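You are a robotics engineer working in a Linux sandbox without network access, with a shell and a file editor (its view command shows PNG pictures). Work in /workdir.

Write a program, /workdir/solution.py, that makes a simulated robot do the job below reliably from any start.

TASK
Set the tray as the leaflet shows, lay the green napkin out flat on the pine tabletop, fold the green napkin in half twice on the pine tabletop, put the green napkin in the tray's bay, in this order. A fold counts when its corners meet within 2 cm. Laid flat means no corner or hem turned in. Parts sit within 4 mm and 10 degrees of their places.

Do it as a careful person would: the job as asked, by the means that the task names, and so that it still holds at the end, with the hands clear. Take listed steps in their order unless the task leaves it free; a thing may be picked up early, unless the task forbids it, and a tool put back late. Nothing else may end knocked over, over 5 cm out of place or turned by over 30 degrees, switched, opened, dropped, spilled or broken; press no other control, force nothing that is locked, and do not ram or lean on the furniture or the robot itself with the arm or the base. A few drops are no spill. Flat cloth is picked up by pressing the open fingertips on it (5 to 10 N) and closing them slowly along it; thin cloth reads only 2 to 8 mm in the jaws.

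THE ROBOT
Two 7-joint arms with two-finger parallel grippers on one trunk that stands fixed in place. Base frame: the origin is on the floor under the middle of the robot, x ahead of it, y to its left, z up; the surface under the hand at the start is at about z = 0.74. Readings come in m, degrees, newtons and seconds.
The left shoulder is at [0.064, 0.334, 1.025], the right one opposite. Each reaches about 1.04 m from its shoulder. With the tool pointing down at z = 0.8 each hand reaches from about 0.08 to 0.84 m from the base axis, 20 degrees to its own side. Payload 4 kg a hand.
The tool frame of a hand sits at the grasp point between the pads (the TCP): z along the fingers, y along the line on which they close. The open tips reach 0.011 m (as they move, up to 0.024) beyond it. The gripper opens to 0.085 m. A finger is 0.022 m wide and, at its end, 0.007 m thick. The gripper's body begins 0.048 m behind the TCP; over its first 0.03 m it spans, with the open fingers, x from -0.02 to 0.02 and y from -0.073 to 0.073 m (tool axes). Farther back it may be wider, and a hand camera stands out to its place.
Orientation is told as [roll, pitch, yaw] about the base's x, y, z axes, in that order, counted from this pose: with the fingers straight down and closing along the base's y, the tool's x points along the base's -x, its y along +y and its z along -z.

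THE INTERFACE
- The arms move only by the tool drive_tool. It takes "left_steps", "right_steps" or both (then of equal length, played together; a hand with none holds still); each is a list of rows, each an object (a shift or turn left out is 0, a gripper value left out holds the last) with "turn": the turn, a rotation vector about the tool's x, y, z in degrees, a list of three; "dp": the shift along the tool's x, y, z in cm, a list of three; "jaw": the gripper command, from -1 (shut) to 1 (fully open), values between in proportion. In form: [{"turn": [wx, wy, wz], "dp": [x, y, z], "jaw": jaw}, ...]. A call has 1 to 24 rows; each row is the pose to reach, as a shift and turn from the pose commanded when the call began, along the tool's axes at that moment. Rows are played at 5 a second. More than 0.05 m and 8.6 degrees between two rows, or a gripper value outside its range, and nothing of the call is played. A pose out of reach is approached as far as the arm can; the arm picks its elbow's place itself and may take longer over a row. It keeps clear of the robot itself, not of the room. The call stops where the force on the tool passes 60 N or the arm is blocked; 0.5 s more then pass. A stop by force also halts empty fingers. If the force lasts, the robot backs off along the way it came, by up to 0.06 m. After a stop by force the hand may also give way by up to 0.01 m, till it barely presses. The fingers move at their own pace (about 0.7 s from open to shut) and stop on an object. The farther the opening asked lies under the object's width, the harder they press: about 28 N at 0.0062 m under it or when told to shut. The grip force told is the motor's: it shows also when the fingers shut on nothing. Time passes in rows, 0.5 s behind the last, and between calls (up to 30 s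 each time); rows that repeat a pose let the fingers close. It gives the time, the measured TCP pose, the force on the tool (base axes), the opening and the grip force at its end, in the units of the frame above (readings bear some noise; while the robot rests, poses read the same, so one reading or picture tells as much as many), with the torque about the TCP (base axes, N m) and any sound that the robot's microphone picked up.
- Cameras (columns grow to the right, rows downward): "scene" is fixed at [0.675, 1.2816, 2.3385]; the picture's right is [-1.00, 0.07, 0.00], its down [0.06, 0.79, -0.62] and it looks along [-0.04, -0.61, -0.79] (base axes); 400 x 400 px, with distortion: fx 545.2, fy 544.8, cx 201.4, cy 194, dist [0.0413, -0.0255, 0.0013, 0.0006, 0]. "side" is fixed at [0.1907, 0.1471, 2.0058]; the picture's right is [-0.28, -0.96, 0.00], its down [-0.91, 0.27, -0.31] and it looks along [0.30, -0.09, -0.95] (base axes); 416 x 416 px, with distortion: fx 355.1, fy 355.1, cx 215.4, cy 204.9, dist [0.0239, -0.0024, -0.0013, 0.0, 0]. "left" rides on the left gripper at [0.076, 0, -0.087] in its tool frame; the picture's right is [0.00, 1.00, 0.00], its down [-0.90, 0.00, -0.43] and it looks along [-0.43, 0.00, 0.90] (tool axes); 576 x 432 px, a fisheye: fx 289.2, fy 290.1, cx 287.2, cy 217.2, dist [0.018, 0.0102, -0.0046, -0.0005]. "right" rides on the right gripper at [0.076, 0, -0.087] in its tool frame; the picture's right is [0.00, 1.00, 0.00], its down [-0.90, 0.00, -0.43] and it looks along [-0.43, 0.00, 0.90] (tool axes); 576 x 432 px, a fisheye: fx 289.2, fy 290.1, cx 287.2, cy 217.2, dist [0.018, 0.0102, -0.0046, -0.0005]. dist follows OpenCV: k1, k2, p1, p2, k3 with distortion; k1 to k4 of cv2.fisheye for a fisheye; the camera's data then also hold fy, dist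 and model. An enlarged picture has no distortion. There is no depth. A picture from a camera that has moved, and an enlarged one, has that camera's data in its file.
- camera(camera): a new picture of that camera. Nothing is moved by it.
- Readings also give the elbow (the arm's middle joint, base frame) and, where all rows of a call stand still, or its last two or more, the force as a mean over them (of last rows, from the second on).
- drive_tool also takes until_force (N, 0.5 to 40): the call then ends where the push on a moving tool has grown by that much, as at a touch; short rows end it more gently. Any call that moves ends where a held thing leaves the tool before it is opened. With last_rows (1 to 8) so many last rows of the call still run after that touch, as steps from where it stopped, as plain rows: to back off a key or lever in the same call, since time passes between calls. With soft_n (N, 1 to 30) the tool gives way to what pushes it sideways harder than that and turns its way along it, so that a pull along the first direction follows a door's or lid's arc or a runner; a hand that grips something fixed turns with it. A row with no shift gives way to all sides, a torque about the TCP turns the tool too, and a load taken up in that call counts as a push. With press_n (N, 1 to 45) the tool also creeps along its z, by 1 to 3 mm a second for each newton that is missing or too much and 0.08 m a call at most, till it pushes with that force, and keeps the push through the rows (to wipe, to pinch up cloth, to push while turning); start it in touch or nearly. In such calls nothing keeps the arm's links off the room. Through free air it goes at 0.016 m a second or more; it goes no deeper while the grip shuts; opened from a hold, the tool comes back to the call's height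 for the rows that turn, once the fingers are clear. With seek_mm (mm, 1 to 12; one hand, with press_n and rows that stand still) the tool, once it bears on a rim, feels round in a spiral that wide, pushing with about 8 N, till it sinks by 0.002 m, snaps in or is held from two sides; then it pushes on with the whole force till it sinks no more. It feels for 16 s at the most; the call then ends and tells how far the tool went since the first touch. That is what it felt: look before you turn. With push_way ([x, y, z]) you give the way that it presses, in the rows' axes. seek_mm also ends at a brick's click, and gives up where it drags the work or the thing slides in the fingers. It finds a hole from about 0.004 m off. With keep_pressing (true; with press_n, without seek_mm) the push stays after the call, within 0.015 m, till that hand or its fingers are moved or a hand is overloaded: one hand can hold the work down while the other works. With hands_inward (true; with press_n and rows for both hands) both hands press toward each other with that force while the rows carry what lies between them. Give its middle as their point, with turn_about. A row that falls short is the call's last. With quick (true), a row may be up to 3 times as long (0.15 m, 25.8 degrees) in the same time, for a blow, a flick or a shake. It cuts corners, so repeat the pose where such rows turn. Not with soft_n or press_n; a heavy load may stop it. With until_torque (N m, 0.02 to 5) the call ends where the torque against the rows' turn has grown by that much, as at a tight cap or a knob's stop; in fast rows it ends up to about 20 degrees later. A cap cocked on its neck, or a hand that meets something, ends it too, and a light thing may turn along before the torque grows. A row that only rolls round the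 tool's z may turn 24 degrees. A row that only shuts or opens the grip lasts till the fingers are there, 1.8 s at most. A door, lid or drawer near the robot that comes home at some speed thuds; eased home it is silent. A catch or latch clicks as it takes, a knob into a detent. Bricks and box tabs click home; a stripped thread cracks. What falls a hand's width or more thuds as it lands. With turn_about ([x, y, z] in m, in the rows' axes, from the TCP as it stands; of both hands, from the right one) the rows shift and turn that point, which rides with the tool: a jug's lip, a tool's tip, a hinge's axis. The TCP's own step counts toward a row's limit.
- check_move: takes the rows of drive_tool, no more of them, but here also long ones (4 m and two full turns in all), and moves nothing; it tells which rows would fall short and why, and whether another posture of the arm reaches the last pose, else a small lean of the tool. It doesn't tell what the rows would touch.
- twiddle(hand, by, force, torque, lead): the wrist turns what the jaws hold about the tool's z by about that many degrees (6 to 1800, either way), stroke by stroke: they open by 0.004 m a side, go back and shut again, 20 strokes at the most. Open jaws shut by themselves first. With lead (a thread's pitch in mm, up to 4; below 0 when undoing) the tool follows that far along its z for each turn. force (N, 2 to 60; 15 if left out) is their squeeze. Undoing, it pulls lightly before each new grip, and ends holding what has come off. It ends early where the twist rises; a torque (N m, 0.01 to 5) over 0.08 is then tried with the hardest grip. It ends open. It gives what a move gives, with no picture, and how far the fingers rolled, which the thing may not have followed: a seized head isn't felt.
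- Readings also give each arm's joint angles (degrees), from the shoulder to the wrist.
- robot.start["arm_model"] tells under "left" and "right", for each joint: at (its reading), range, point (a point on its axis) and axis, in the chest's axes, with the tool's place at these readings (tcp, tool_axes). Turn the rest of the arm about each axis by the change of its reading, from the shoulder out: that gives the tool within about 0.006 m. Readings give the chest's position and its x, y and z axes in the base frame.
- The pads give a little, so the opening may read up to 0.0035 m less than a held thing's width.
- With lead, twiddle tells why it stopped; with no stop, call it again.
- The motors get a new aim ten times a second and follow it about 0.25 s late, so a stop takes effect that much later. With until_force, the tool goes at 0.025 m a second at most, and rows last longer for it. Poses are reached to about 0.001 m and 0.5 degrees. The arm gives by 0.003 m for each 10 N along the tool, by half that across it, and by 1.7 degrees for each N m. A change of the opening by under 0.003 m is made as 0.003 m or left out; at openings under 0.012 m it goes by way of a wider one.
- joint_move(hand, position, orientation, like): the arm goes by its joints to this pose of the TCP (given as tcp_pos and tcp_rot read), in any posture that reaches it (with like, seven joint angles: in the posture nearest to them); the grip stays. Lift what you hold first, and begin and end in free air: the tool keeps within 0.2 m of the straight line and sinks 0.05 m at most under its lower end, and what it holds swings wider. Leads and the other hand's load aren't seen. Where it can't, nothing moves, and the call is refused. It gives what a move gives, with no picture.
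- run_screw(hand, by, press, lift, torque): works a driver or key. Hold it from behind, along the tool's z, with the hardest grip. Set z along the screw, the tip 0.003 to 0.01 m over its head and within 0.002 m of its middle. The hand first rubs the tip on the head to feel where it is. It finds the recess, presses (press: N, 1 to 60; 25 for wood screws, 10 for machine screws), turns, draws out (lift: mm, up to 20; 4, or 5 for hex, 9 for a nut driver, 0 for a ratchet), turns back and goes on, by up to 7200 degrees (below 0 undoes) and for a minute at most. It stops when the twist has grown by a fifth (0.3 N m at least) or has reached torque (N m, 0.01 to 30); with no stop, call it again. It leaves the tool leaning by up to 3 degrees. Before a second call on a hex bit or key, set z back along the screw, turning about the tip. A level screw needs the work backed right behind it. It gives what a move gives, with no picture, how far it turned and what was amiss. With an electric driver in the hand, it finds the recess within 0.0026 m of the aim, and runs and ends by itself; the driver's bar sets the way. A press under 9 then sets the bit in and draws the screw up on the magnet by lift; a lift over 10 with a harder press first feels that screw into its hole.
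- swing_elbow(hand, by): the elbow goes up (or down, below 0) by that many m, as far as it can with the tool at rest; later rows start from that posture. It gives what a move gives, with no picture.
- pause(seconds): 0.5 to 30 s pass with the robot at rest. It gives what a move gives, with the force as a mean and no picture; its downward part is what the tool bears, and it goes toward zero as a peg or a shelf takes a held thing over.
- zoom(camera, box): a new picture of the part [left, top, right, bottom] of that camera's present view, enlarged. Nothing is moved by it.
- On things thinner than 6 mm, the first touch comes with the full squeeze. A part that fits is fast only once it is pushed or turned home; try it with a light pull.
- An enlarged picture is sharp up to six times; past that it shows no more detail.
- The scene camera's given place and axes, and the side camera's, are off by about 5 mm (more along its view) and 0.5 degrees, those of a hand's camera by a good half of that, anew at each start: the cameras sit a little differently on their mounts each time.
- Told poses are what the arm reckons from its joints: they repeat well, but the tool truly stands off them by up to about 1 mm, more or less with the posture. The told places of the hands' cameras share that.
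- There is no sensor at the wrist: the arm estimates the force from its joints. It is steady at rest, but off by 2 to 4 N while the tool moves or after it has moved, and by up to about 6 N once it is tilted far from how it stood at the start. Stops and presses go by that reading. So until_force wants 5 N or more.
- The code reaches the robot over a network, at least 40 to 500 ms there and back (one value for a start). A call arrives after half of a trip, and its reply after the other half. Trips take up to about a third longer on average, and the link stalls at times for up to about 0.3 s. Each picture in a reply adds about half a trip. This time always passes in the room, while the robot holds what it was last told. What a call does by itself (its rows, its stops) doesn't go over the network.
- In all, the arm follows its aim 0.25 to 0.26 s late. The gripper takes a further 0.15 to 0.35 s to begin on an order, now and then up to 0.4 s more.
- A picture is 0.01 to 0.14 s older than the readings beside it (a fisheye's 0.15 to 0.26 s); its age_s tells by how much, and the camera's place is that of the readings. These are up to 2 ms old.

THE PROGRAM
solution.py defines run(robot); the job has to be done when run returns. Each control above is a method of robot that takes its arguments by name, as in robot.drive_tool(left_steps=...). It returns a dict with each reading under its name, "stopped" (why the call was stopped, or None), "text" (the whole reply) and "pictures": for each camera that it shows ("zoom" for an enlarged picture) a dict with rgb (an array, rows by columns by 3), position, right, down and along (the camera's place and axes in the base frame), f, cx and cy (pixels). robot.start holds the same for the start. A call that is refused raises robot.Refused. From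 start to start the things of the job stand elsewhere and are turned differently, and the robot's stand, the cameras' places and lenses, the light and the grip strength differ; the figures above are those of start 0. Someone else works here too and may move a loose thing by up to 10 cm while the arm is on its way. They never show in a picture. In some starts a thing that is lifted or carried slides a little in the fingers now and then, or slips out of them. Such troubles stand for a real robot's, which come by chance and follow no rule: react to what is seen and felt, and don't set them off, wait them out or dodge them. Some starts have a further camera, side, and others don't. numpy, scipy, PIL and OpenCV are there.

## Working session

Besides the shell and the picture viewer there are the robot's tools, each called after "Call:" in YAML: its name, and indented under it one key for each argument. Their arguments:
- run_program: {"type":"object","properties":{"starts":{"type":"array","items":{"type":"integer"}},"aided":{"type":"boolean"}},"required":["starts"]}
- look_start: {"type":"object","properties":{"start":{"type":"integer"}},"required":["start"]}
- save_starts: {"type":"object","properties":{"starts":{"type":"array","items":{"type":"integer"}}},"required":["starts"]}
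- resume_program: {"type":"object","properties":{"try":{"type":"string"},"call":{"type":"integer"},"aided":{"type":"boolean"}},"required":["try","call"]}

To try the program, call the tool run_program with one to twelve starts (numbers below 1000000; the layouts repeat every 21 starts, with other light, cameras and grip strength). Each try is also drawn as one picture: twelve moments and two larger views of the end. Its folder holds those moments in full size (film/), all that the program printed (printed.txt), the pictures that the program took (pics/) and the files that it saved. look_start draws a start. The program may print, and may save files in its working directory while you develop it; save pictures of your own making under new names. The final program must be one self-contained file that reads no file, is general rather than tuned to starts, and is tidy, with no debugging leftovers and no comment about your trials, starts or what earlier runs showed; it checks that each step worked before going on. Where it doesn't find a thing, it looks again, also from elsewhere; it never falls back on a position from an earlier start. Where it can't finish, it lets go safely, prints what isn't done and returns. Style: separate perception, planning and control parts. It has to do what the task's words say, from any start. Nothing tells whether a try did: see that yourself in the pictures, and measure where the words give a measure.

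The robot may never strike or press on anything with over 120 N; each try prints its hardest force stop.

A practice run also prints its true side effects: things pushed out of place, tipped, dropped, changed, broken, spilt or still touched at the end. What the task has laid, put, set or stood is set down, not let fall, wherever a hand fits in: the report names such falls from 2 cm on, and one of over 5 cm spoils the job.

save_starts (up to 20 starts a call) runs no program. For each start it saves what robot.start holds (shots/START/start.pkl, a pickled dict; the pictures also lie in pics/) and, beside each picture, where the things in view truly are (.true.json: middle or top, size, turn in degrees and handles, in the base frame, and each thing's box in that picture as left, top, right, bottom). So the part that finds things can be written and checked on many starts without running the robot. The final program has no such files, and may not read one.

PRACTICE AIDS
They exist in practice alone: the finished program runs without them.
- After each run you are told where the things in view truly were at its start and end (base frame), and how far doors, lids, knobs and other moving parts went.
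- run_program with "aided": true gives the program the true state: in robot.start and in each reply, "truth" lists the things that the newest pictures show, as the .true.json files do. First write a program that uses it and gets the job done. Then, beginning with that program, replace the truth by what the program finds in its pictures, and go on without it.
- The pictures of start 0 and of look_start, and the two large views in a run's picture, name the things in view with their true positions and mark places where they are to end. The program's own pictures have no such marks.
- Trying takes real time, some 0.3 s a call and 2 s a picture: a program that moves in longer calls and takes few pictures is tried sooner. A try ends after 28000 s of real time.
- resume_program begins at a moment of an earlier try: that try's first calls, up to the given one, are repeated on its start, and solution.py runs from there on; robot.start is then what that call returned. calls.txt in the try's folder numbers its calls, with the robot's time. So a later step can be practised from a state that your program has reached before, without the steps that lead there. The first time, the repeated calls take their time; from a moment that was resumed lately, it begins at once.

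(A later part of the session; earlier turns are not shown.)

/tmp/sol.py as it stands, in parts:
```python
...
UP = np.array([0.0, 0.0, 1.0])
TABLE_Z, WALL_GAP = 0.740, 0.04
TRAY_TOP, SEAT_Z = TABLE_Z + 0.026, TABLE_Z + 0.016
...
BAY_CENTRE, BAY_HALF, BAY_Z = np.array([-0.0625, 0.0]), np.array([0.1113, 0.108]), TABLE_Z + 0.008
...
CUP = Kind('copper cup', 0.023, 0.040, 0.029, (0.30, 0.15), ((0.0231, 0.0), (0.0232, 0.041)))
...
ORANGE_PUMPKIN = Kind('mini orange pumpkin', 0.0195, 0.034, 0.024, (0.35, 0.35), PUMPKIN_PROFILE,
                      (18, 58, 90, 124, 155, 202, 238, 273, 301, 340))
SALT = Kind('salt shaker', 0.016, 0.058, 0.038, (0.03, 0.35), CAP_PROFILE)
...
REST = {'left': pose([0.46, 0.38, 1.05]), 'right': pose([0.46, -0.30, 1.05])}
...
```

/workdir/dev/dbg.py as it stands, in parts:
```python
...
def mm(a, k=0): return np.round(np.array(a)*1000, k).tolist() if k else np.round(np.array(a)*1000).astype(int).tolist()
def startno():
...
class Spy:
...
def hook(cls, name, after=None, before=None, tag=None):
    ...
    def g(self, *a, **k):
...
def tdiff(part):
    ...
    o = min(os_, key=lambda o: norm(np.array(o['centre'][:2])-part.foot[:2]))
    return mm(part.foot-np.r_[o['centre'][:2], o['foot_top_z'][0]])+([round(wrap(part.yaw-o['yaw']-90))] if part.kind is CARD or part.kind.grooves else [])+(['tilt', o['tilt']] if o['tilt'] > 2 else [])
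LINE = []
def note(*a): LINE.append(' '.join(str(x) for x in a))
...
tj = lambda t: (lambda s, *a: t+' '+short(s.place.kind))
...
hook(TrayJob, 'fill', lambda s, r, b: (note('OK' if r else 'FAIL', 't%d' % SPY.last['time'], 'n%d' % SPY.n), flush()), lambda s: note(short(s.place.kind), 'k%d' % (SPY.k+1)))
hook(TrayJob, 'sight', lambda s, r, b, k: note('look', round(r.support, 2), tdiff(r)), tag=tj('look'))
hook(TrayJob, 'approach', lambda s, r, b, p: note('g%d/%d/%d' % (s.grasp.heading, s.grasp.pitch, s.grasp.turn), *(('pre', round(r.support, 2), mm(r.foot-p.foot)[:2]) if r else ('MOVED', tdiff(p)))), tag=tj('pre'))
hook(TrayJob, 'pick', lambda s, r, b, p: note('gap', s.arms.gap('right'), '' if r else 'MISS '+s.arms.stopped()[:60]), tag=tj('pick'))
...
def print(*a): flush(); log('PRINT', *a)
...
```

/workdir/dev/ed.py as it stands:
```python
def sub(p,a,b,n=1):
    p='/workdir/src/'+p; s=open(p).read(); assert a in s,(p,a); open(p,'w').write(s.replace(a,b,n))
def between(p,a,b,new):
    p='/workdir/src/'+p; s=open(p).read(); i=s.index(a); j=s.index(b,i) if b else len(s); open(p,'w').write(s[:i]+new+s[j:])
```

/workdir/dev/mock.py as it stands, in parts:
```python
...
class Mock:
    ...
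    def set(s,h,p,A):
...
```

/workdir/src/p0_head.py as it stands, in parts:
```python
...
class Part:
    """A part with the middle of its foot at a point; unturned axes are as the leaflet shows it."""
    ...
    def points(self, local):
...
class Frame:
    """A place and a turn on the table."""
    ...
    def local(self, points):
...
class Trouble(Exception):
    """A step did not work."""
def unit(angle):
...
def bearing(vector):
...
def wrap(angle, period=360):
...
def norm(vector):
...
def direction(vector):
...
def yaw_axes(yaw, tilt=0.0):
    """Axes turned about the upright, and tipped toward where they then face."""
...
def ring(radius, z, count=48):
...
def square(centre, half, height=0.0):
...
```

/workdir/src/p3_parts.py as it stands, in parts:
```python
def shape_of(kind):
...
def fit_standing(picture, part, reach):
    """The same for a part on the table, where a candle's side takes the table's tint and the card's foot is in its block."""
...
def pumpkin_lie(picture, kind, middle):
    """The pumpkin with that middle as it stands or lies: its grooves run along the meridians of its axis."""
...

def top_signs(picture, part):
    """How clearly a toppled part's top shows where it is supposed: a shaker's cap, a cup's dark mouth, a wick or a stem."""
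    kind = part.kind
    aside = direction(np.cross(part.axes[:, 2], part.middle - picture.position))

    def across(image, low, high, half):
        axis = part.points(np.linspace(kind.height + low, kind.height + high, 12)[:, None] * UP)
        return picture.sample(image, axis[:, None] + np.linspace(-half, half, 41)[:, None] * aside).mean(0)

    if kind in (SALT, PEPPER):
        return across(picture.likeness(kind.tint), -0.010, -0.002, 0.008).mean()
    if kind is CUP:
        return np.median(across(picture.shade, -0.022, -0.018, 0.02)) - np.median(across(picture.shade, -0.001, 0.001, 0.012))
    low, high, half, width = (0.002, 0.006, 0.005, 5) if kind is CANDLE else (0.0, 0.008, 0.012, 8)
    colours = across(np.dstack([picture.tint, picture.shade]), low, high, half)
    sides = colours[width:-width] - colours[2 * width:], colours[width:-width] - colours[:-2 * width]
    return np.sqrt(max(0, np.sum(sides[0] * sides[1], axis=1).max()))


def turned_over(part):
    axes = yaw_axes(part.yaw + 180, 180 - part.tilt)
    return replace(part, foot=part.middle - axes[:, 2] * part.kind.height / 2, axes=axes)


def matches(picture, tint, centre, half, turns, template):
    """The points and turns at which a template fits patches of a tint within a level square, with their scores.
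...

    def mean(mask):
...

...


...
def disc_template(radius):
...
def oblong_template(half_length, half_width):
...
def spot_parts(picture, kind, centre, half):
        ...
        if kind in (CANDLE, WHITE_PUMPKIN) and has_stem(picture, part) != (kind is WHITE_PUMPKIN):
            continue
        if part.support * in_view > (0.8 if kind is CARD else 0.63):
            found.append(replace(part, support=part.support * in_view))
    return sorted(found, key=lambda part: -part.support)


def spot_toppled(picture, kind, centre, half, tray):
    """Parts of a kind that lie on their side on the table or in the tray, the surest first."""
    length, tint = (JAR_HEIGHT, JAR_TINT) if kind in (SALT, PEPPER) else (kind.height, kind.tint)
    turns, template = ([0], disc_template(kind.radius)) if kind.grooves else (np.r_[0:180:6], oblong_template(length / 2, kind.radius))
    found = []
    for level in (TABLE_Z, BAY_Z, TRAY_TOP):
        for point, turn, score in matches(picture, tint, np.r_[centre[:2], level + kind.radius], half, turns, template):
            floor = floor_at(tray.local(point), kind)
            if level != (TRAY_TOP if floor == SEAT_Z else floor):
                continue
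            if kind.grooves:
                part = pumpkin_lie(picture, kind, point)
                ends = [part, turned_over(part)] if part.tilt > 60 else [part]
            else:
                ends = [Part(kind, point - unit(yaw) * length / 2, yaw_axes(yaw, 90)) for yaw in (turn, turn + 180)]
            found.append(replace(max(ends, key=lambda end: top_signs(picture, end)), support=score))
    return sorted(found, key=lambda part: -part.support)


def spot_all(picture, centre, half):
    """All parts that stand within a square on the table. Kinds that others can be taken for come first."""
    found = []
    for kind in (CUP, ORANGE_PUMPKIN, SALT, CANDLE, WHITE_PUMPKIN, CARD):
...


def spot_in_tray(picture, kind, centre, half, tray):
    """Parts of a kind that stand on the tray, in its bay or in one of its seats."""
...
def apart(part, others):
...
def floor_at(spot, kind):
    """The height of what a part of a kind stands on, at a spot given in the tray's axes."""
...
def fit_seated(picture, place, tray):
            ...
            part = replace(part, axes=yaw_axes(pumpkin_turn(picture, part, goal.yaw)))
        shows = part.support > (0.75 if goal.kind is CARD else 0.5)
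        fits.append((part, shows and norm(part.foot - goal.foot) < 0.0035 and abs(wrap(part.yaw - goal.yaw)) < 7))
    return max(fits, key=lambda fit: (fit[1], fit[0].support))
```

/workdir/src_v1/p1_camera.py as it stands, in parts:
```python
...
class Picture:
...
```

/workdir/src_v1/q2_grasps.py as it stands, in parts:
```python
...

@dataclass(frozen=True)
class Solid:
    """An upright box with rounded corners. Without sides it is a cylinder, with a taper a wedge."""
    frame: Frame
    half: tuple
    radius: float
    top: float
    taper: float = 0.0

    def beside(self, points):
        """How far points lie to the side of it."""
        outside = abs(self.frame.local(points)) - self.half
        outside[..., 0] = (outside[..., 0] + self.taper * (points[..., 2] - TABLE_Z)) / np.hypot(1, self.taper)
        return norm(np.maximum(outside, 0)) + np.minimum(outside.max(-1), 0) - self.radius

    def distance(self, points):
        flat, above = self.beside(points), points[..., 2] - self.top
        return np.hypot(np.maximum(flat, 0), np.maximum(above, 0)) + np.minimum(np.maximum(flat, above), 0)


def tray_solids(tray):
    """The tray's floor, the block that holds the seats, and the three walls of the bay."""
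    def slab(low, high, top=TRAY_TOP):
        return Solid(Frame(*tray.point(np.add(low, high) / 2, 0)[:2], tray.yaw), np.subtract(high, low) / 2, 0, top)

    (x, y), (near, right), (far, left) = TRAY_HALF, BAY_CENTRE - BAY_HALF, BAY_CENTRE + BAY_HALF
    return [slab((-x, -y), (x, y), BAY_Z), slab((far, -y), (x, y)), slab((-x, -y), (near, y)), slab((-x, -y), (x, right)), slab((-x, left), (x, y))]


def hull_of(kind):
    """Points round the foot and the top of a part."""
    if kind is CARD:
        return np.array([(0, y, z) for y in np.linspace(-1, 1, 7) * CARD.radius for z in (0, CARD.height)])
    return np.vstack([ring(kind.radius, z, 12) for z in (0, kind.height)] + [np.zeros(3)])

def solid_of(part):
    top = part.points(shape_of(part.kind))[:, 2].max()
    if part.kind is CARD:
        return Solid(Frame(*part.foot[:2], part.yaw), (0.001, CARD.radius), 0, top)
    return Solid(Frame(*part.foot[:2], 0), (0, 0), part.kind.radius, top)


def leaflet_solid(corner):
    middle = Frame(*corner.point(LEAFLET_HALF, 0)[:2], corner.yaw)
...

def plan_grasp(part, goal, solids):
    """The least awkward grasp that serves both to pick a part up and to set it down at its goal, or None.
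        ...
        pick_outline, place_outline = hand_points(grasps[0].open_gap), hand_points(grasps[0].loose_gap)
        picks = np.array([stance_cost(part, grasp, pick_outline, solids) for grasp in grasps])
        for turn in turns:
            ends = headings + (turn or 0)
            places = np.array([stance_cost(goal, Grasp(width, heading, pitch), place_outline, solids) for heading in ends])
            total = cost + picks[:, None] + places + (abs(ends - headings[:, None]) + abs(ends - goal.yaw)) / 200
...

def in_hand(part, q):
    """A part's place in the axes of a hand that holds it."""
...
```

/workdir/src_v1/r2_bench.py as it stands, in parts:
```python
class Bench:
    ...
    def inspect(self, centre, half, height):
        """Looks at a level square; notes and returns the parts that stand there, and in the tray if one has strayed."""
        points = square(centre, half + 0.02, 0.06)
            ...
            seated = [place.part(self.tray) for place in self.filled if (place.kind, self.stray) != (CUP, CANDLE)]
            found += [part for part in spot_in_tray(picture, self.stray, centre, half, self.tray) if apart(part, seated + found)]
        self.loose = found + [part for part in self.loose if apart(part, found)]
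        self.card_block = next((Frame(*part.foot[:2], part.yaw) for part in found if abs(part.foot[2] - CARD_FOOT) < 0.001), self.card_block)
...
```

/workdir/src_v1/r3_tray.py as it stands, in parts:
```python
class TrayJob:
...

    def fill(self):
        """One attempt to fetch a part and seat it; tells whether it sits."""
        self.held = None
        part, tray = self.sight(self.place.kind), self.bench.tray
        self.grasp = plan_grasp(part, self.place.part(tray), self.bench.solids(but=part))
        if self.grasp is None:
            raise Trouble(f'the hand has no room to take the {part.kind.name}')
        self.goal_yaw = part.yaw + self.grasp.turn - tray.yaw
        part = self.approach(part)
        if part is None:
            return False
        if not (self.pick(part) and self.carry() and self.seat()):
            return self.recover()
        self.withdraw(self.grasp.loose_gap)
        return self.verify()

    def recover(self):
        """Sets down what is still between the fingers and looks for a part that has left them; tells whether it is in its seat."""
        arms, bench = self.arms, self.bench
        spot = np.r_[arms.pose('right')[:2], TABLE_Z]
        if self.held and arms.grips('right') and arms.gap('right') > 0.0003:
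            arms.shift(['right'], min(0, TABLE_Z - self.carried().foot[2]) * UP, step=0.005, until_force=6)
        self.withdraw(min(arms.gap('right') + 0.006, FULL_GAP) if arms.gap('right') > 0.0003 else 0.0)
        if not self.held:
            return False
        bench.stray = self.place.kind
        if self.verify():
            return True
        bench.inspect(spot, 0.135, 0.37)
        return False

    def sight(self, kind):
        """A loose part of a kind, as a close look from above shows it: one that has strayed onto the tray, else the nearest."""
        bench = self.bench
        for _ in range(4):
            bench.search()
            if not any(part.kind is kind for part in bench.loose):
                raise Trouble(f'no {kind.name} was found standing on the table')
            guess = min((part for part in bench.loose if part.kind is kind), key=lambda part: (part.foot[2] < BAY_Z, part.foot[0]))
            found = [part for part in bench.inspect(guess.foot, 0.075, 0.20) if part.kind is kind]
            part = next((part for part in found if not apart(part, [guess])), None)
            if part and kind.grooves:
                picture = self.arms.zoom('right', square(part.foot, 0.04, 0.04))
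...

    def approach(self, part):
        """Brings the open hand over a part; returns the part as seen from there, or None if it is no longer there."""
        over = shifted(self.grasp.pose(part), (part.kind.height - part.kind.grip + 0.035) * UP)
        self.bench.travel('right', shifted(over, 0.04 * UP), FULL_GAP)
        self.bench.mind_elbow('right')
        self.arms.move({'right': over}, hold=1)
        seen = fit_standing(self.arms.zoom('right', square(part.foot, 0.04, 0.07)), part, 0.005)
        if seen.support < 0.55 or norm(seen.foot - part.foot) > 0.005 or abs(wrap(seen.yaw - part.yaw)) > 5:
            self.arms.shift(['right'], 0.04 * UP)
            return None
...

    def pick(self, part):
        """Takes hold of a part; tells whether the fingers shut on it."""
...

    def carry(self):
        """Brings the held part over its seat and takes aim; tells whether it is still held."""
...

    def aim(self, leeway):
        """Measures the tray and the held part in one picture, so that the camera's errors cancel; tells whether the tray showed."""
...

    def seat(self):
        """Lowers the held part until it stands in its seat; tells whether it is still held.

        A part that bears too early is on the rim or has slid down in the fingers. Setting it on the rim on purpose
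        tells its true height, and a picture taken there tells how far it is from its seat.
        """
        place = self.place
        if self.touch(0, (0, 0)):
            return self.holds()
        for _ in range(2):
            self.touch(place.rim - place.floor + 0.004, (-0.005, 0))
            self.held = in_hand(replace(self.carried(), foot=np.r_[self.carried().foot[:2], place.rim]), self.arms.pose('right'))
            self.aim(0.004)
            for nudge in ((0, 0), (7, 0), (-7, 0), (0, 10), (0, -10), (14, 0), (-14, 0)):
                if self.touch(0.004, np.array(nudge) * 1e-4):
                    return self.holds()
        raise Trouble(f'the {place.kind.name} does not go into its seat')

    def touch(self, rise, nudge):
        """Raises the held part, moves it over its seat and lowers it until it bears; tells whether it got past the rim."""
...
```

```bash
cd /workdir/dev; python - <<'E'
from ed import *
between('p3_parts.py','def top_signs(','def turned_over(','''def top_signs(picture, part):
    """Over 1 where a toppled part's top shows as supposed: a shaker's cap, a cup's deep red mouth, a wick or a stem."""
    kind = part.kind
    aside = direction(np.cross(part.axes[:, 2], part.middle - picture.position))

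    def across(image, low, high, half):
        axis = part.points(np.linspace(kind.height + low, kind.height + high, 12)[:, None] * UP)
        return picture.sample(image, axis[:, None] + np.linspace(-half, half, 41)[:, None] * aside).mean(0)

    def ridge(low, high, half, width):
        colours = across(np.dstack([picture.tint, picture.shade]), low, high, half)
        middle = colours[width:-width]
        return np.sqrt(max(0, np.sum((middle - colours[2 * width:]) * (middle - colours[:-2 * width]), axis=1).max()))

    if kind in (SALT, PEPPER):
        return across(picture.likeness(kind.tint), -0.010, -0.002, 0.013).mean() / 0.25
    if kind is CUP:
        mouth, rim = (np.median(picture.sample(picture.tint[..., 0], part.points(ring(radius, CUP.height)))) for radius in (0.012, 0.021))
        return (mouth - rim) / 0.25
    return ridge(0.002, 0.006, 0.005, 5) / 0.045 if kind is CANDLE else ridge(0.003, 0.009, 0.012, 8) / 0.08


''')
between('p3_parts.py','def turned_over(','def matches(','''def laid(part, yaw, tilt):
    """A part about the same middle, with its top toward a bearing."""
    axes = yaw_axes(yaw, tilt)
    return replace(part, foot=part.middle - axes[:, 2] * part.kind.height / 2, axes=axes)


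def ways_to_lie(part):
    """How a toppled part may lie, the likeliest first. From above, a cup's ends and sides look much alike."""
    turns = {CUP: (180, 90, -90), WHITE_PUMPKIN: (180,), ORANGE_PUMPKIN: (180,)}.get(part.kind, ())
    return [part] + [laid(part, part.yaw + turn, 90) for turn in turns]


''')
between('p3_parts.py','def spot_toppled(','def spot_all(','''def spot_toppled(picture, kind, centre, half, tray):
    """Parts of a kind that lie on their side on the table or in the tray, the surest first."""
    length, tint, slews = (JAR_HEIGHT, JAR_TINT, np.r_[-16:17:4]) if kind in (SALT, PEPPER) else (kind.height, kind.tint, [0])
    turns, template = ([0], disc_template(kind.radius)) if kind.grooves else (np.r_[0:180:6], oblong_template(length / 2, kind.radius))
    found = []
    for level in (TABLE_Z, BAY_Z, TRAY_TOP):
        for point, turn, score in matches(picture, tint, np.r_[centre[:2], level + kind.radius], half, turns, template):
            floor = floor_at(tray.local(point), kind)
            if score < 0.5 or level != (TRAY_TOP if floor == SEAT_Z else floor):
                continue
            if kind.grooves:
                part = pumpkin_lie(picture, kind, point)
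                lies = ways_to_lie(part)[:1 + (part.tilt > 70)]
            else:
                lies = [Part(kind, point - unit(yaw) * length / 2, yaw_axes(yaw, 90)) for yaw in turn + np.r_[slews, np.add(slews, 180)]]
            part = max(lies, key=lambda lie: top_signs(picture, lie))
            if part.toppled and (kind is CUP or top_signs(picture, part) > 0.7):
                found.append(replace(part, support=score))
    return sorted(found, key=lambda part: -part.support)


''')
sub('p3_parts.py','''            continue
        if part.support * in_view > (0.8 if kind is CARD else 0.63):
''','''            continue
        if part.support * in_view > (0.8 if kind is CARD else 0.63) and stands(picture, part):
''')
sub('p3_parts.py','def top_signs(','''def stands(picture, part):
    """Whether a part whose outline fits an upright one is upright. A pumpkin looks round however it lies."""
    return not (part.kind.grooves and pumpkin_lie(picture, part.kind, part.middle).toppled)


def top_signs(''')
sub('p3_parts.py','''        shows = part.support > (0.75 if goal.kind is CARD else 0.5)
''','''            part = replace(part, support=part.support * stands(picture, part))
        shows = part.support > (0.75 if goal.kind is CARD else 0.5)
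''')
# planning
between('q2_grasps.py','def solid_of(','def leaflet_solid(','''def solid_of(part):
    top = part.points(shape_of(part.kind))[:, 2].max()
    if part.kind is CARD:
        return Solid(Frame(*part.foot[:2], part.yaw), (0.001, CARD.radius), 0, top)
    return Solid(Frame(*part.middle[:2], part.yaw), (part.toppled * part.kind.height / 3, 0), part.kind.radius, top)


''')
between('q2_grasps.py','@dataclass(frozen=True)\nclass Grasp','def plan_grasp(','''@dataclass(frozen=True)
class Grasp:
    """How the hand takes a part: the width between its pads, its heading at the pick, its pitch, its turn on the way,
    and the play between the part and the open pads."""
    width: float
    heading: float
    pitch: float
    turn: float = 0.0
    play: float = 0.011

    @property
    def open_gap(self):
        return max(self.width + self.play, 0.02)

    @property
    def loose_gap(self):
        return max(self.width + 0.006, 0.013)

    def pose(self, part):
        return tips_at(part.points(part.kind.grip * UP), self.heading, self.pitch * unit(self.heading), self.width,
                       inset=0.007 if part.toppled else 0.011)


def stance_cost(q, outline, solids):
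    """How awkward a pose is for taking or setting down a part; infinite where the arm or the neighbours forbid it."""
    strain = max(arm_strain('right', shifted(q, rise * UP)) for rise in (0, CARRY_RISE))
    if strain >= 1:
        return np.inf
    room = clearance('right', q, outline, solids)
    return np.inf if room < 0.002 else strain ** 2 + 4 * max(0, 1 - room / 0.012) ** 2


''')
sub('q2_grasps.py','stance_cost(part, grasp, pick_outline, solids)','stance_cost(grasp.pose(part), pick_outline, solids)')
sub('q2_grasps.py','stance_cost(goal, Grasp(width, heading, pitch), place_outline, solids)','stance_cost(Grasp(width, heading, pitch).pose(goal), place_outline, solids)')
sub('q2_grasps.py','def in_hand(part, q):','''def plan_stand(held, start, gap, tray, solids):
    """The least awkward pose in which a hand that comes from a start has its part upright in the bay, and its cost."""
    outline, yaw = hand_points(gap), in_room(held, start).yaw
    best, least = None, np.inf
    for turn, x, y in product(sorted(np.r_[-180:181:20], key=abs), (0, -0.05, 0.05), (0, -0.05, 0.05)):
        part = Part(held.kind, tray.point(BAY_CENTRE + [x, y], BAY_Z), yaw_axes(yaw + turn))
        q = pose_for(held, part, start[3] + turn)
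        cost = abs(turn) / 150 + 3 * norm((q - start)[:2]) + 4 * np.hypot(x, y)
        if cost < least:
            cost += stance_cost(q, outline, solids)
        if cost < least:
            cost += sum(10 * max(0, arm_strain('right', shifted(way, 0.04 * UP)) - 0.9) for way in np.linspace(start, q, 7))
            if cost < least:
                best, least = q, cost
    return best, least


def plan_righting(part, tray, solids):
    """The least awkward grasp across a toppled part with which the hand can stand it up in the bay, or None. The camera's
    side is toward the part's top, so that it ends uppermost."""
    best, least = None, np.inf
    for pitch, winding, slew, play in product((22, 30, 14, 36, 8), (0, -360, 360), (0, -12, 12), (0.02, 0.011)):
        grasp = Grasp(2 * part.kind.radius, part.yaw + winding + slew, pitch, play=play)
        aligned = laid(part, part.yaw + slew, part.tilt)
        cost = abs(slew) / 6 + 0.01 / play + stance_cost(grasp.pose(part), hand_points(grasp.open_gap), solids)
        if cost < least:
            cost += plan_stand(in_hand(aligned, grasp.pose(part)), grasp.pose(part), grasp.loose_gap, tray, solids)[1]
            if cost < least:
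                best, least = grasp, cost
    return best


def in_hand(part, q):''')
# bench
sub('r2_bench.py','''            found += [part for part in spot_in_tray(picture, self.stray, centre, half, self.tray) if apart(part, seated + found)]
''','''            for spot in (spot_in_tray, spot_toppled):
                for part in spot(picture, self.stray, centre, half, self.tray):
                    if apart(part, seated + found) and leaflet_solid(self.leaflet).beside(part.middle) > 0.005:
                        found.append(part)
''')
sub('r2_bench.py','"""Looks at a level square; notes and returns the parts that stand there, and in the tray if one has strayed."""',
 '''"""Looks at a level square; notes and returns the parts that stand there. A kind that has strayed is also looked
        for in the tray and on its side."""''')
# control
between('r3_tray.py','    def fill(self):','    def recover(self):','''    def fill(self):
        """One attempt to fetch a part and seat it; tells whether it sits."""
        self.held = None
        part, tray = self.sight(self.place.kind), self.bench.tray
        if part.toppled:
            self.pick_toppled(part)
            return self.set_aside()
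        self.grasp = plan_grasp(part, self.place.part(tray), self.bench.solids(but=part))
        if self.grasp is None:
            raise Trouble(f'the hand has no room to take the {part.kind.name}')
        self.goal_yaw = part.yaw + self.grasp.turn - tray.yaw
        seen = fit_standing(self.approach(part), part, 0.005)
        if seen.support < 0.55 or norm(seen.foot - part.foot) > 0.005 or abs(wrap(seen.yaw - part.yaw)) > 5:
            self.arms.shift(['right'], 0.04 * UP)
            return False
        if not (self.pick(self.renew(part, seen)) and self.carry() and self.seat()):
            return self.set_aside()
        self.withdraw(self.grasp.loose_gap)
        return self.verify()

    def pick_toppled(self, part):
        """Takes hold of a toppled part, from the side on which a close look shows its top."""
        for lie in ways_to_lie(part):
            self.grasp = plan_righting(lie, self.bench.tray, self.bench.solids(but=part))
            if self.grasp is None:
                continue
            if top_signs(self.approach(lie), lie) > 1:
                return self.pick(self.renew(part, laid(lie, self.grasp.heading, lie.tilt)))
            self.arms.shift(['right'], 0.04 * UP)
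        raise Trouble(f'the {part.kind.name} has toppled and cannot be stood up from where it lies')

    def set_aside(self):
        """Stands what is held upright in the bay, where it can be taken afresh; then goes on as recover does."""
        if self.held and self.holds():
            goal, _ = plan_stand(self.held, self.arms.pose('right'), self.grasp.loose_gap, self.bench.tray, self.bench.solids())
            if goal is not None:
                self.transport(shifted(goal, HEADROOM * UP))
        return self.recover()

''')
between('r3_tray.py','    def approach(self, part):','    def pick(self, part):','''    def approach(self, part):
        """Brings the open hand over a part; returns a picture of it from there."""
        over = shifted(self.grasp.pose(part), (part.kind.height - part.kind.grip + 0.035) * UP)
        self.bench.travel('right', shifted(over, 0.04 * UP), FULL_GAP)
        self.bench.mind_elbow('right')
        self.arms.move({'right': over}, hold=1)
        return self.arms.zoom('right', square(part.middle - 0.03 * UP, 0.04, 0.07))

''')
between('r3_tray.py','    def carry(self):','    def aim(self, leeway):','''    def transport(self, goal):
        """Takes the held part to a pose by a low way, for as long as it is held."""
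        arms, bench = self.arms, self.bench
        way = low_route(arms.pose('right'), goal, hand_points(self.grasp.width), self.held, bench.solids(), (bench.near_edge, bench.right_edge))
        arms.move({'right': way[0]}, step=0.01)
        if self.holds():
            arms.move({'right': way[1:]}, step=0.02, hold=1)

    def carry(self):
        """Brings the held part over its seat and takes aim; tells whether it is still held."""
        for _ in range(2):
            self.transport(self.over_seat(self.place.rim + HEADROOM))
            if not self.holds() or self.aim(0.002):
                return self.holds()
            self.arms.shift(['right'], 0.08 * UP)
            self.bench.locate_tray()
        raise Trouble('the tray does not show under the hand')

''')
between('r3_tray.py','    def seat(self):','    def touch(self, rise, nudge):','''    def seat(self):
        """Lowers the held part into its seat; tells whether it stands there, still held.

        A part that bears too early is on the rim or has slid down in the fingers. Setting it on the rim on purpose
        tells its true height, and a picture taken there tells how far it is from its seat.
        """
        place = self.place
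        if self.touch(0, (0, 0)):
            return self.holds()
        self.touch(place.rim - place.floor + 0.004, (-0.005, 0))
        self.held = in_hand(replace(self.carried(), foot=np.r_[self.carried().foot[:2], place.rim]), self.arms.pose('right'))
        self.aim(0.004)
        nudges = np.array([(0, 0), (7, 0), (-7, 0), (0, 10), (0, -10), (14, 0), (-14, 0)]) * 1e-4
        return any(self.touch(0.004, nudge) for nudge in nudges) and self.holds()

''')
sub('r3_tray.py',"            if part and kind.grooves:","            if part and kind.grooves and not part.toppled:")
sub('r3_tray.py',"bench.inspect(guess.foot, 0.075, 0.20)","bench.inspect(np.r_[guess.middle[:2], guess.foot[2]], 0.075, 0.20)")
sub('r3_tray.py',"no {kind.name} was found standing on the table","no {kind.name} was found")
sub('r3_tray.py',"one that has strayed onto the tray, else the nearest.","one that has strayed onto the tray or toppled, else the nearest.")
E
sed -n '/def recover/,/def renew/p' ../src/r3_tray.py
```

```text
    def recover(self):
        """Sets down what is still between the fingers and looks for a part that has left them; tells whether it is in its seat."""
        arms, bench = self.arms, self.bench
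        spot = np.r_[arms.pose('right')[:2], TABLE_Z]
        if self.held and arms.grips('right') and arms.gap('right') > 0.0003:
            arms.shift(['right'], min(0, TABLE_Z - self.carried().foot[2]) * UP, step=0.005, until_force=6)
        self.withdraw(min(arms.gap('right') + 0.006, FULL_GAP) if arms.gap('right') > 0.0003 else 0.0)
        if not self.held:
            return False
        bench.stray = self.place.kind
        if self.verify():
            return True
        bench.inspect(spot, 0.135, 0.37)
        return False

    def sight(self, kind):
        """A loose part of a kind, as a close look from above shows it: one that has strayed onto the tray or toppled, else the nearest."""
        bench = self.bench
        for _ in range(4):
            bench.search()
            if not any(part.kind is kind for part in bench.loose):
                raise Trouble(f'no {kind.name} was found')
            guess = min((part for part in bench.loose if part.kind is kind), key=lambda part: (part.foot[2] < BAY_Z, part.foot[0]))
            found = [part for part in bench.inspect(np.r_[guess.middle[:2], guess.foot[2]], 0.075, 0.20) if part.kind is kind]
            part = next((part for part in found if not apart(part, [guess])), None)
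            if part and kind.grooves and not part.toppled:
                picture = self.arms.zoom('right', square(part.foot, 0.04, 0.04))
                fitted = fit_standing(picture, part, 0.003)
                return self.renew(part, replace(fitted, axes=yaw_axes(pumpkin_turn(picture, fitted))))
            if part:
                return part
            bench.loose = [part for part in bench.loose if part is not guess]
            bench.inspect(guess.foot, 0.135, 0.37)
        raise Trouble(f'the {kind.name} did not show in a close look')

    def renew(self, old, new):
```

```bash
cd /workdir/dev; python - <<'E'
from ed import *
sub('q2_grasps.py','''    outline, yaw = hand_points(gap), in_room(held, start).yaw
''','''    outline, yaw = hand_points(gap), in_room(held, start).yaw
    solids = solids + [Solid(Frame(*REST['left'][:2], 0), (0, 0), 0.1, 2)]
''')
s=open('dbg.py').read()
old=[l for l in s.split('\n') if l.startswith("hook(TrayJob, 'approach'")][0]
s=s.replace(old,"""hook(TrayJob, 'approach', lambda s, r, b, p: note('g%d/%d/%d' % (s.grasp.heading, s.grasp.pitch, s.grasp.turn), 'top%.1f' % top_signs(r, p) if p.toppled else '' if fit_standing(r, p, .005).support > .55 else 'MOVED'), tag=tj('pre'))
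_ps = plan_stand
hook(TrayJob, 'transport', lambda s, r, b, g: abs(s.grasp.pitch)+20 < norm(g[4:]) and note('stand h%d' % g[3], np.round(SPY.last['right_joint angles']).astype(int).tolist(), mm(s.arms.pose('right')[:3]-g[:3])), tag=tj('carry'))""")
s=s.replace("note('look', round(r.support, 2), tdiff(r))","note('look', round(r.support, 2), *(['LYING az%d t%d' % (r.yaw, r.tilt)] if r.toppled else []), tdiff(r))")
s=s.replace("return mm(part.foot-np.r_[o['centre'][:2], o['foot_top_z'][0]])+","return mm(part.middle-o['centre'] if part.toppled else part.foot-np.r_[o['centre'][:2], o['foot_top_z'][0]])+")
open('dbg.py','w').write(s)
E
cat > drops.py <<'E'

# ---- lets parts topple on their way, to practise the recovery ----
RNG = np.random.default_rng(startno()); DROPPED = set(); _carry = TrayJob.carry
WHICH = set(RNG.permutation([0, 1, 2, 3, 5, 6, 5, 6, 7, 8])[:6])
def _drop(s):
    b, a, k, n = s.bench, s.arms, s.place.kind, len(s.bench.filled)
    if n in DROPPED or n not in WHICH: return _carry(s)
    DROPPED.add(n); q0 = a.pose('right'); src = b.tray.local(q0[:3]); solids = b.solids()
    for i in range(4000):
        if i % 400 == 0: az = RNG.uniform(-180, 180)
        loc = src+(np.array(s.place.spot[:2])-src)*RNG.uniform(0, 1)+RNG.uniform(-.05, .05, 2); z = floor_at(loc, k); z = TRAY_TOP if z == SEAT_Z else z
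        sign = RNG.choice([-1, 1]); h = wrap(az+(sign < 0)*180); tilt = sign*(RNG.uniform(62, 68) if k is CUP else RNG.uniform(40, 50))
        q = pose(b.tray.point(loc, z), h, (s.grasp.pitch+tilt)*unit(h)); q[2] += z+.01-in_room(s.held, q).points(hull_of(k))[:, 2].min(); hull = in_room(s.held, q).points(hull_of(k))
        if max(arm_strain('right', shifted(q, r*UP)) for r in (0, .1)) < .9 and clearance('right', q, hand_points(s.grasp.open_gap), solids) > .01 and min(o.distance(hull).min() for o in solids[5:]) > .02 and min(o.distance(hull).min() for o in solids) > .004: break
    else: note('nospot'); return _carry(s)
    a.shift(['right'], .11*UP); a.move({'right': [np.r_[(a.pose('right')[:2]+q[:2])/2, .92, a.pose('right')[3:]], np.r_[q[:2], .92, q[3:]], q]}, step=.03, hold=1)
    a.wait(['right'], 4, s.grasp.open_gap); a.shift(['right'], .1*UP, gap=s.grasp.open_gap); a.wait(['right'], 3, 0.0); note('DROP az%d' % az)
    return False
TrayJob.carry = _drop
_tr = TrayJob.run
def _only(s): _tr(s); raise Trouble('tray done')
TrayJob.run = _only
E
cd ..; cat dev/mock.py | head -50; dev/build.sh dev/dbg.py dev/drops.py; cat > dev/t47.py <<'E'
from lib import *
import time
tray=Frame(.595,-.12,0); solids=tray_solids(tray)+[leaflet_solid(Frame(*tray.point((.2,-.085),0)[:2],0)),wall_beyond(-.55)]
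for loc,z in (((0,-.2),TABLE_Z),((.08,0),TRAY_TOP),((-.06,0),BAY_Z),((.15,-.3),TABLE_Z),((-.15,-.3),TABLE_Z)):
  for kind in (SALT,ORANGE_PUMPKIN):
    s=''; t0=time.time()
    for az in range(-180,180,30):
        p=laid(Part(kind,tray.point(loc,z+kind.radius-kind.height/2),np.eye(3)),az,90 if kind is SALT else 72); g=plan_righting(p,tray,solids)
        if g is None: s+=' ----'; continue
        q,c=plan_stand(in_hand(laid(p,g.heading,p.tilt),g.pose(p)),g.pose(p),g.loose_gap,tray,solids); s+=' %d/%d>%d'%(g.heading,g.pitch,q[3])
    print(loc,kind.name[:6],s,'%.1fs'%((time.time()-t0)/12))
E
cd dev; python t47.py
```

```text
import sys, glob, pickle, os, inspect
os.chdir('/tmp')
src=''.join(open(f).read() for f in sorted(glob.glob('/workdir/src/[pqr]*.py')))+''.join(open('/workdir/dev/'+f).read() for f in sys.argv[1:])
open('/tmp/sol.py','w').write(src); exec(compile(src,'/tmp/sol.py','exec'))
class Mock:
    class Refused(Exception): pass
    def __init__(s): s.start=pickle.load(open(sorted(glob.glob('/workdir/shots/*/start.pkl'))[0],'rb')); s.r=dict(s.start,stopped=None); s.start['stopped']=None
    def set(s,h,p,A):
        s.r=dict(s.r); s.r[h+'_tcp_pos']=list(p); s.r[h+'_tcp_rot']=list(Rot.from_matrix(A*[-1,1,-1]).as_euler('xyz',degrees=True))
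    def drive_tool(s,**k):
        for h in HANDS:
            rows=k.get(h+'_steps')
            if not rows: continue
            assert len(rows)<=24
            A=Rot.from_euler('xyz',s.r[h+'_tcp_rot'],degrees=True).as_matrix()*[-1,1,-1]; pp,rr=np.zeros(3),Rot.identity()
            for row in rows:
                p,r=np.array(row['dp'])/100,Rot.from_rotvec(row['turn'],degrees=True)
                assert norm(p-pp)<.05 and np.degrees((rr.inv()*r).magnitude())<8.6,(p-pp,np.degrees((rr.inv()*r).magnitude())); pp,rr=p,r
            s.set(h,s.r[h+'_tcp_pos']+A@pp,A@rr.as_matrix())
            if 'jaw' in rows[-1]: g=(rows[-1]['jaw']+1)/2*.085; s.r[h+'_finger_gap']=max(g,.002); s.r[h+'_grasp_force']=28 if g==0 else 0
        s.r['time']+=.5+.2*len(rows or k['left_steps']); return s.r
    def joint_move(s,hand,position,orientation,like): s.set(hand,position,Rot.from_euler('xyz',orientation,degrees=True).as_matrix()*[-1,1,-1]); return s.r
    def swing_elbow(s,**k): return s.r
    def camera(s,camera): return dict(s.r,pictures={camera:s.start['pictures'][camera]})
def fake(picture,centre,half,ne,yaw=0):
    L=inspect.currentframe().f_back.f_locals; size=L.get('size',QUARTERED if half>.1 else np.array([.02,.02])); f=Frame(*centre[:2],0)
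    if half<.1: f=Frame(centre[0]-.01*L["ahead"],centre[1]-.01*SIDE[L["hand"]],0)
    if not FIRST: FIRST.append(1); f=Frame(centre[0],centre[1]-.05,20)
    c=box(size/2,[0])[:,:2]; o=np.vstack([np.linspace(a,b,300) for a,b in zip(c,np.roll(c,1,0))])
    return Sheet(f,size/2,f.point(o,0)[:,:2])
find_napkin=fake
def gb(s):
    s.tray=Frame(TX,TY,0); s.leaflet=Frame(TX+.2,TY-.09,0); s.near_edge=TX-.225; s.right_edge=TY-.43
    for h in HANDS: s.arms.reseat(h,REST[h])
Bench.get_bearings=gb; Bench.check_tray=lambda s,p:True
if os.path.exists('/tmp/log.txt'): open('/tmp/log.txt','w')
for TX,TY in ((.495,-.22),(.645,-.02),(.595,-.07)):
    FIRST=[]; run(Mock())
sys.stdout.write(open('/tmp/log.txt').read().replace('\0','')[-2500:])
2043 solution.py
(0, -0.2) salt s  ---- -138/30>-98 -120/30>-80 -89/36>-89 -59/36>-59 -30/22>-70 0/22>-80 30/22>110 59/30>119 90/36>110 120/36>120 150/22>130 0.9s
(0, -0.2) mini o  ---- -138/30>-98 -119/36>-79 -89/36>-89 -59/36>-59 -30/22>-50 0/22>-60 30/22>90 59/30>79 90/36>90 120/36>120 150/14>130 0.9s
(0.08, 0) salt s  168/30>127 -138/30>-78 -120/22>-80 -89/22>-69 -59/14>-59 -42/14>-62 0/8>-60 18/8>-62 59/8>-60 90/22>109 120/22>119 150/22>130 0.8s
(0.08, 0) mini o  180/30>100 -138/36>-78 -119/36>-79 -89/36>-69 -59/8>-79 -30/8>-70 0/8>-80 30/8>-70 59/8>119 90/8>130 120/36>120 150/36>130 0.7s
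(-0.06, 0) salt s  168/30>148 -138/14>-78 -120/30>-80 -89/22>-69 -59/14>-59 -30/22>-70 0/14>-60 30/22>130 59/14>119 90/22>130 120/14>119 150/22>130 0.8s
(-0.06, 0) mini o  168/30>128 -138/14>-78 -119/30>-79 -89/36>-69 -59/36>-59 -30/36>-30 0/30>-40 30/22>110 59/30>99 90/36>90 120/36>120 150/36>130 0.8s
(0.15, -0.3) salt s  -168/22>-88 -150/36>-90 -120/14>-80 -89/14>-69 ---- ---- ---- ---- 71/8>-68 90/36>110 120/36>120 150/36>130 0.8s
(0.15, -0.3) mini o  -168/36>-108 -150/36>-90 -119/14>-79 -89/14>-89 ---- ---- ---- ---- 71/8>131 90/36>90 120/36>120 150/30>130 0.6s
(-0.15, -0.3) salt s  -168/8>-68 -138/14>-78 -108/14>-68 -89/14>-69 -59/14>-59 -30/36>-70 0/36>-60 30/36>110 59/36>119 90/36>110 120/22>119 ---- 0.9s
(-0.15, -0.3) mini o  -168/8>-88 -138/22>-98 -119/14>-99 -89/14>-89 -59/8>-79 -30/36>-30 0/36>-40 30/36>90 59/36>79 90/36>90 120/22>120 138/8>138 0.8s
```

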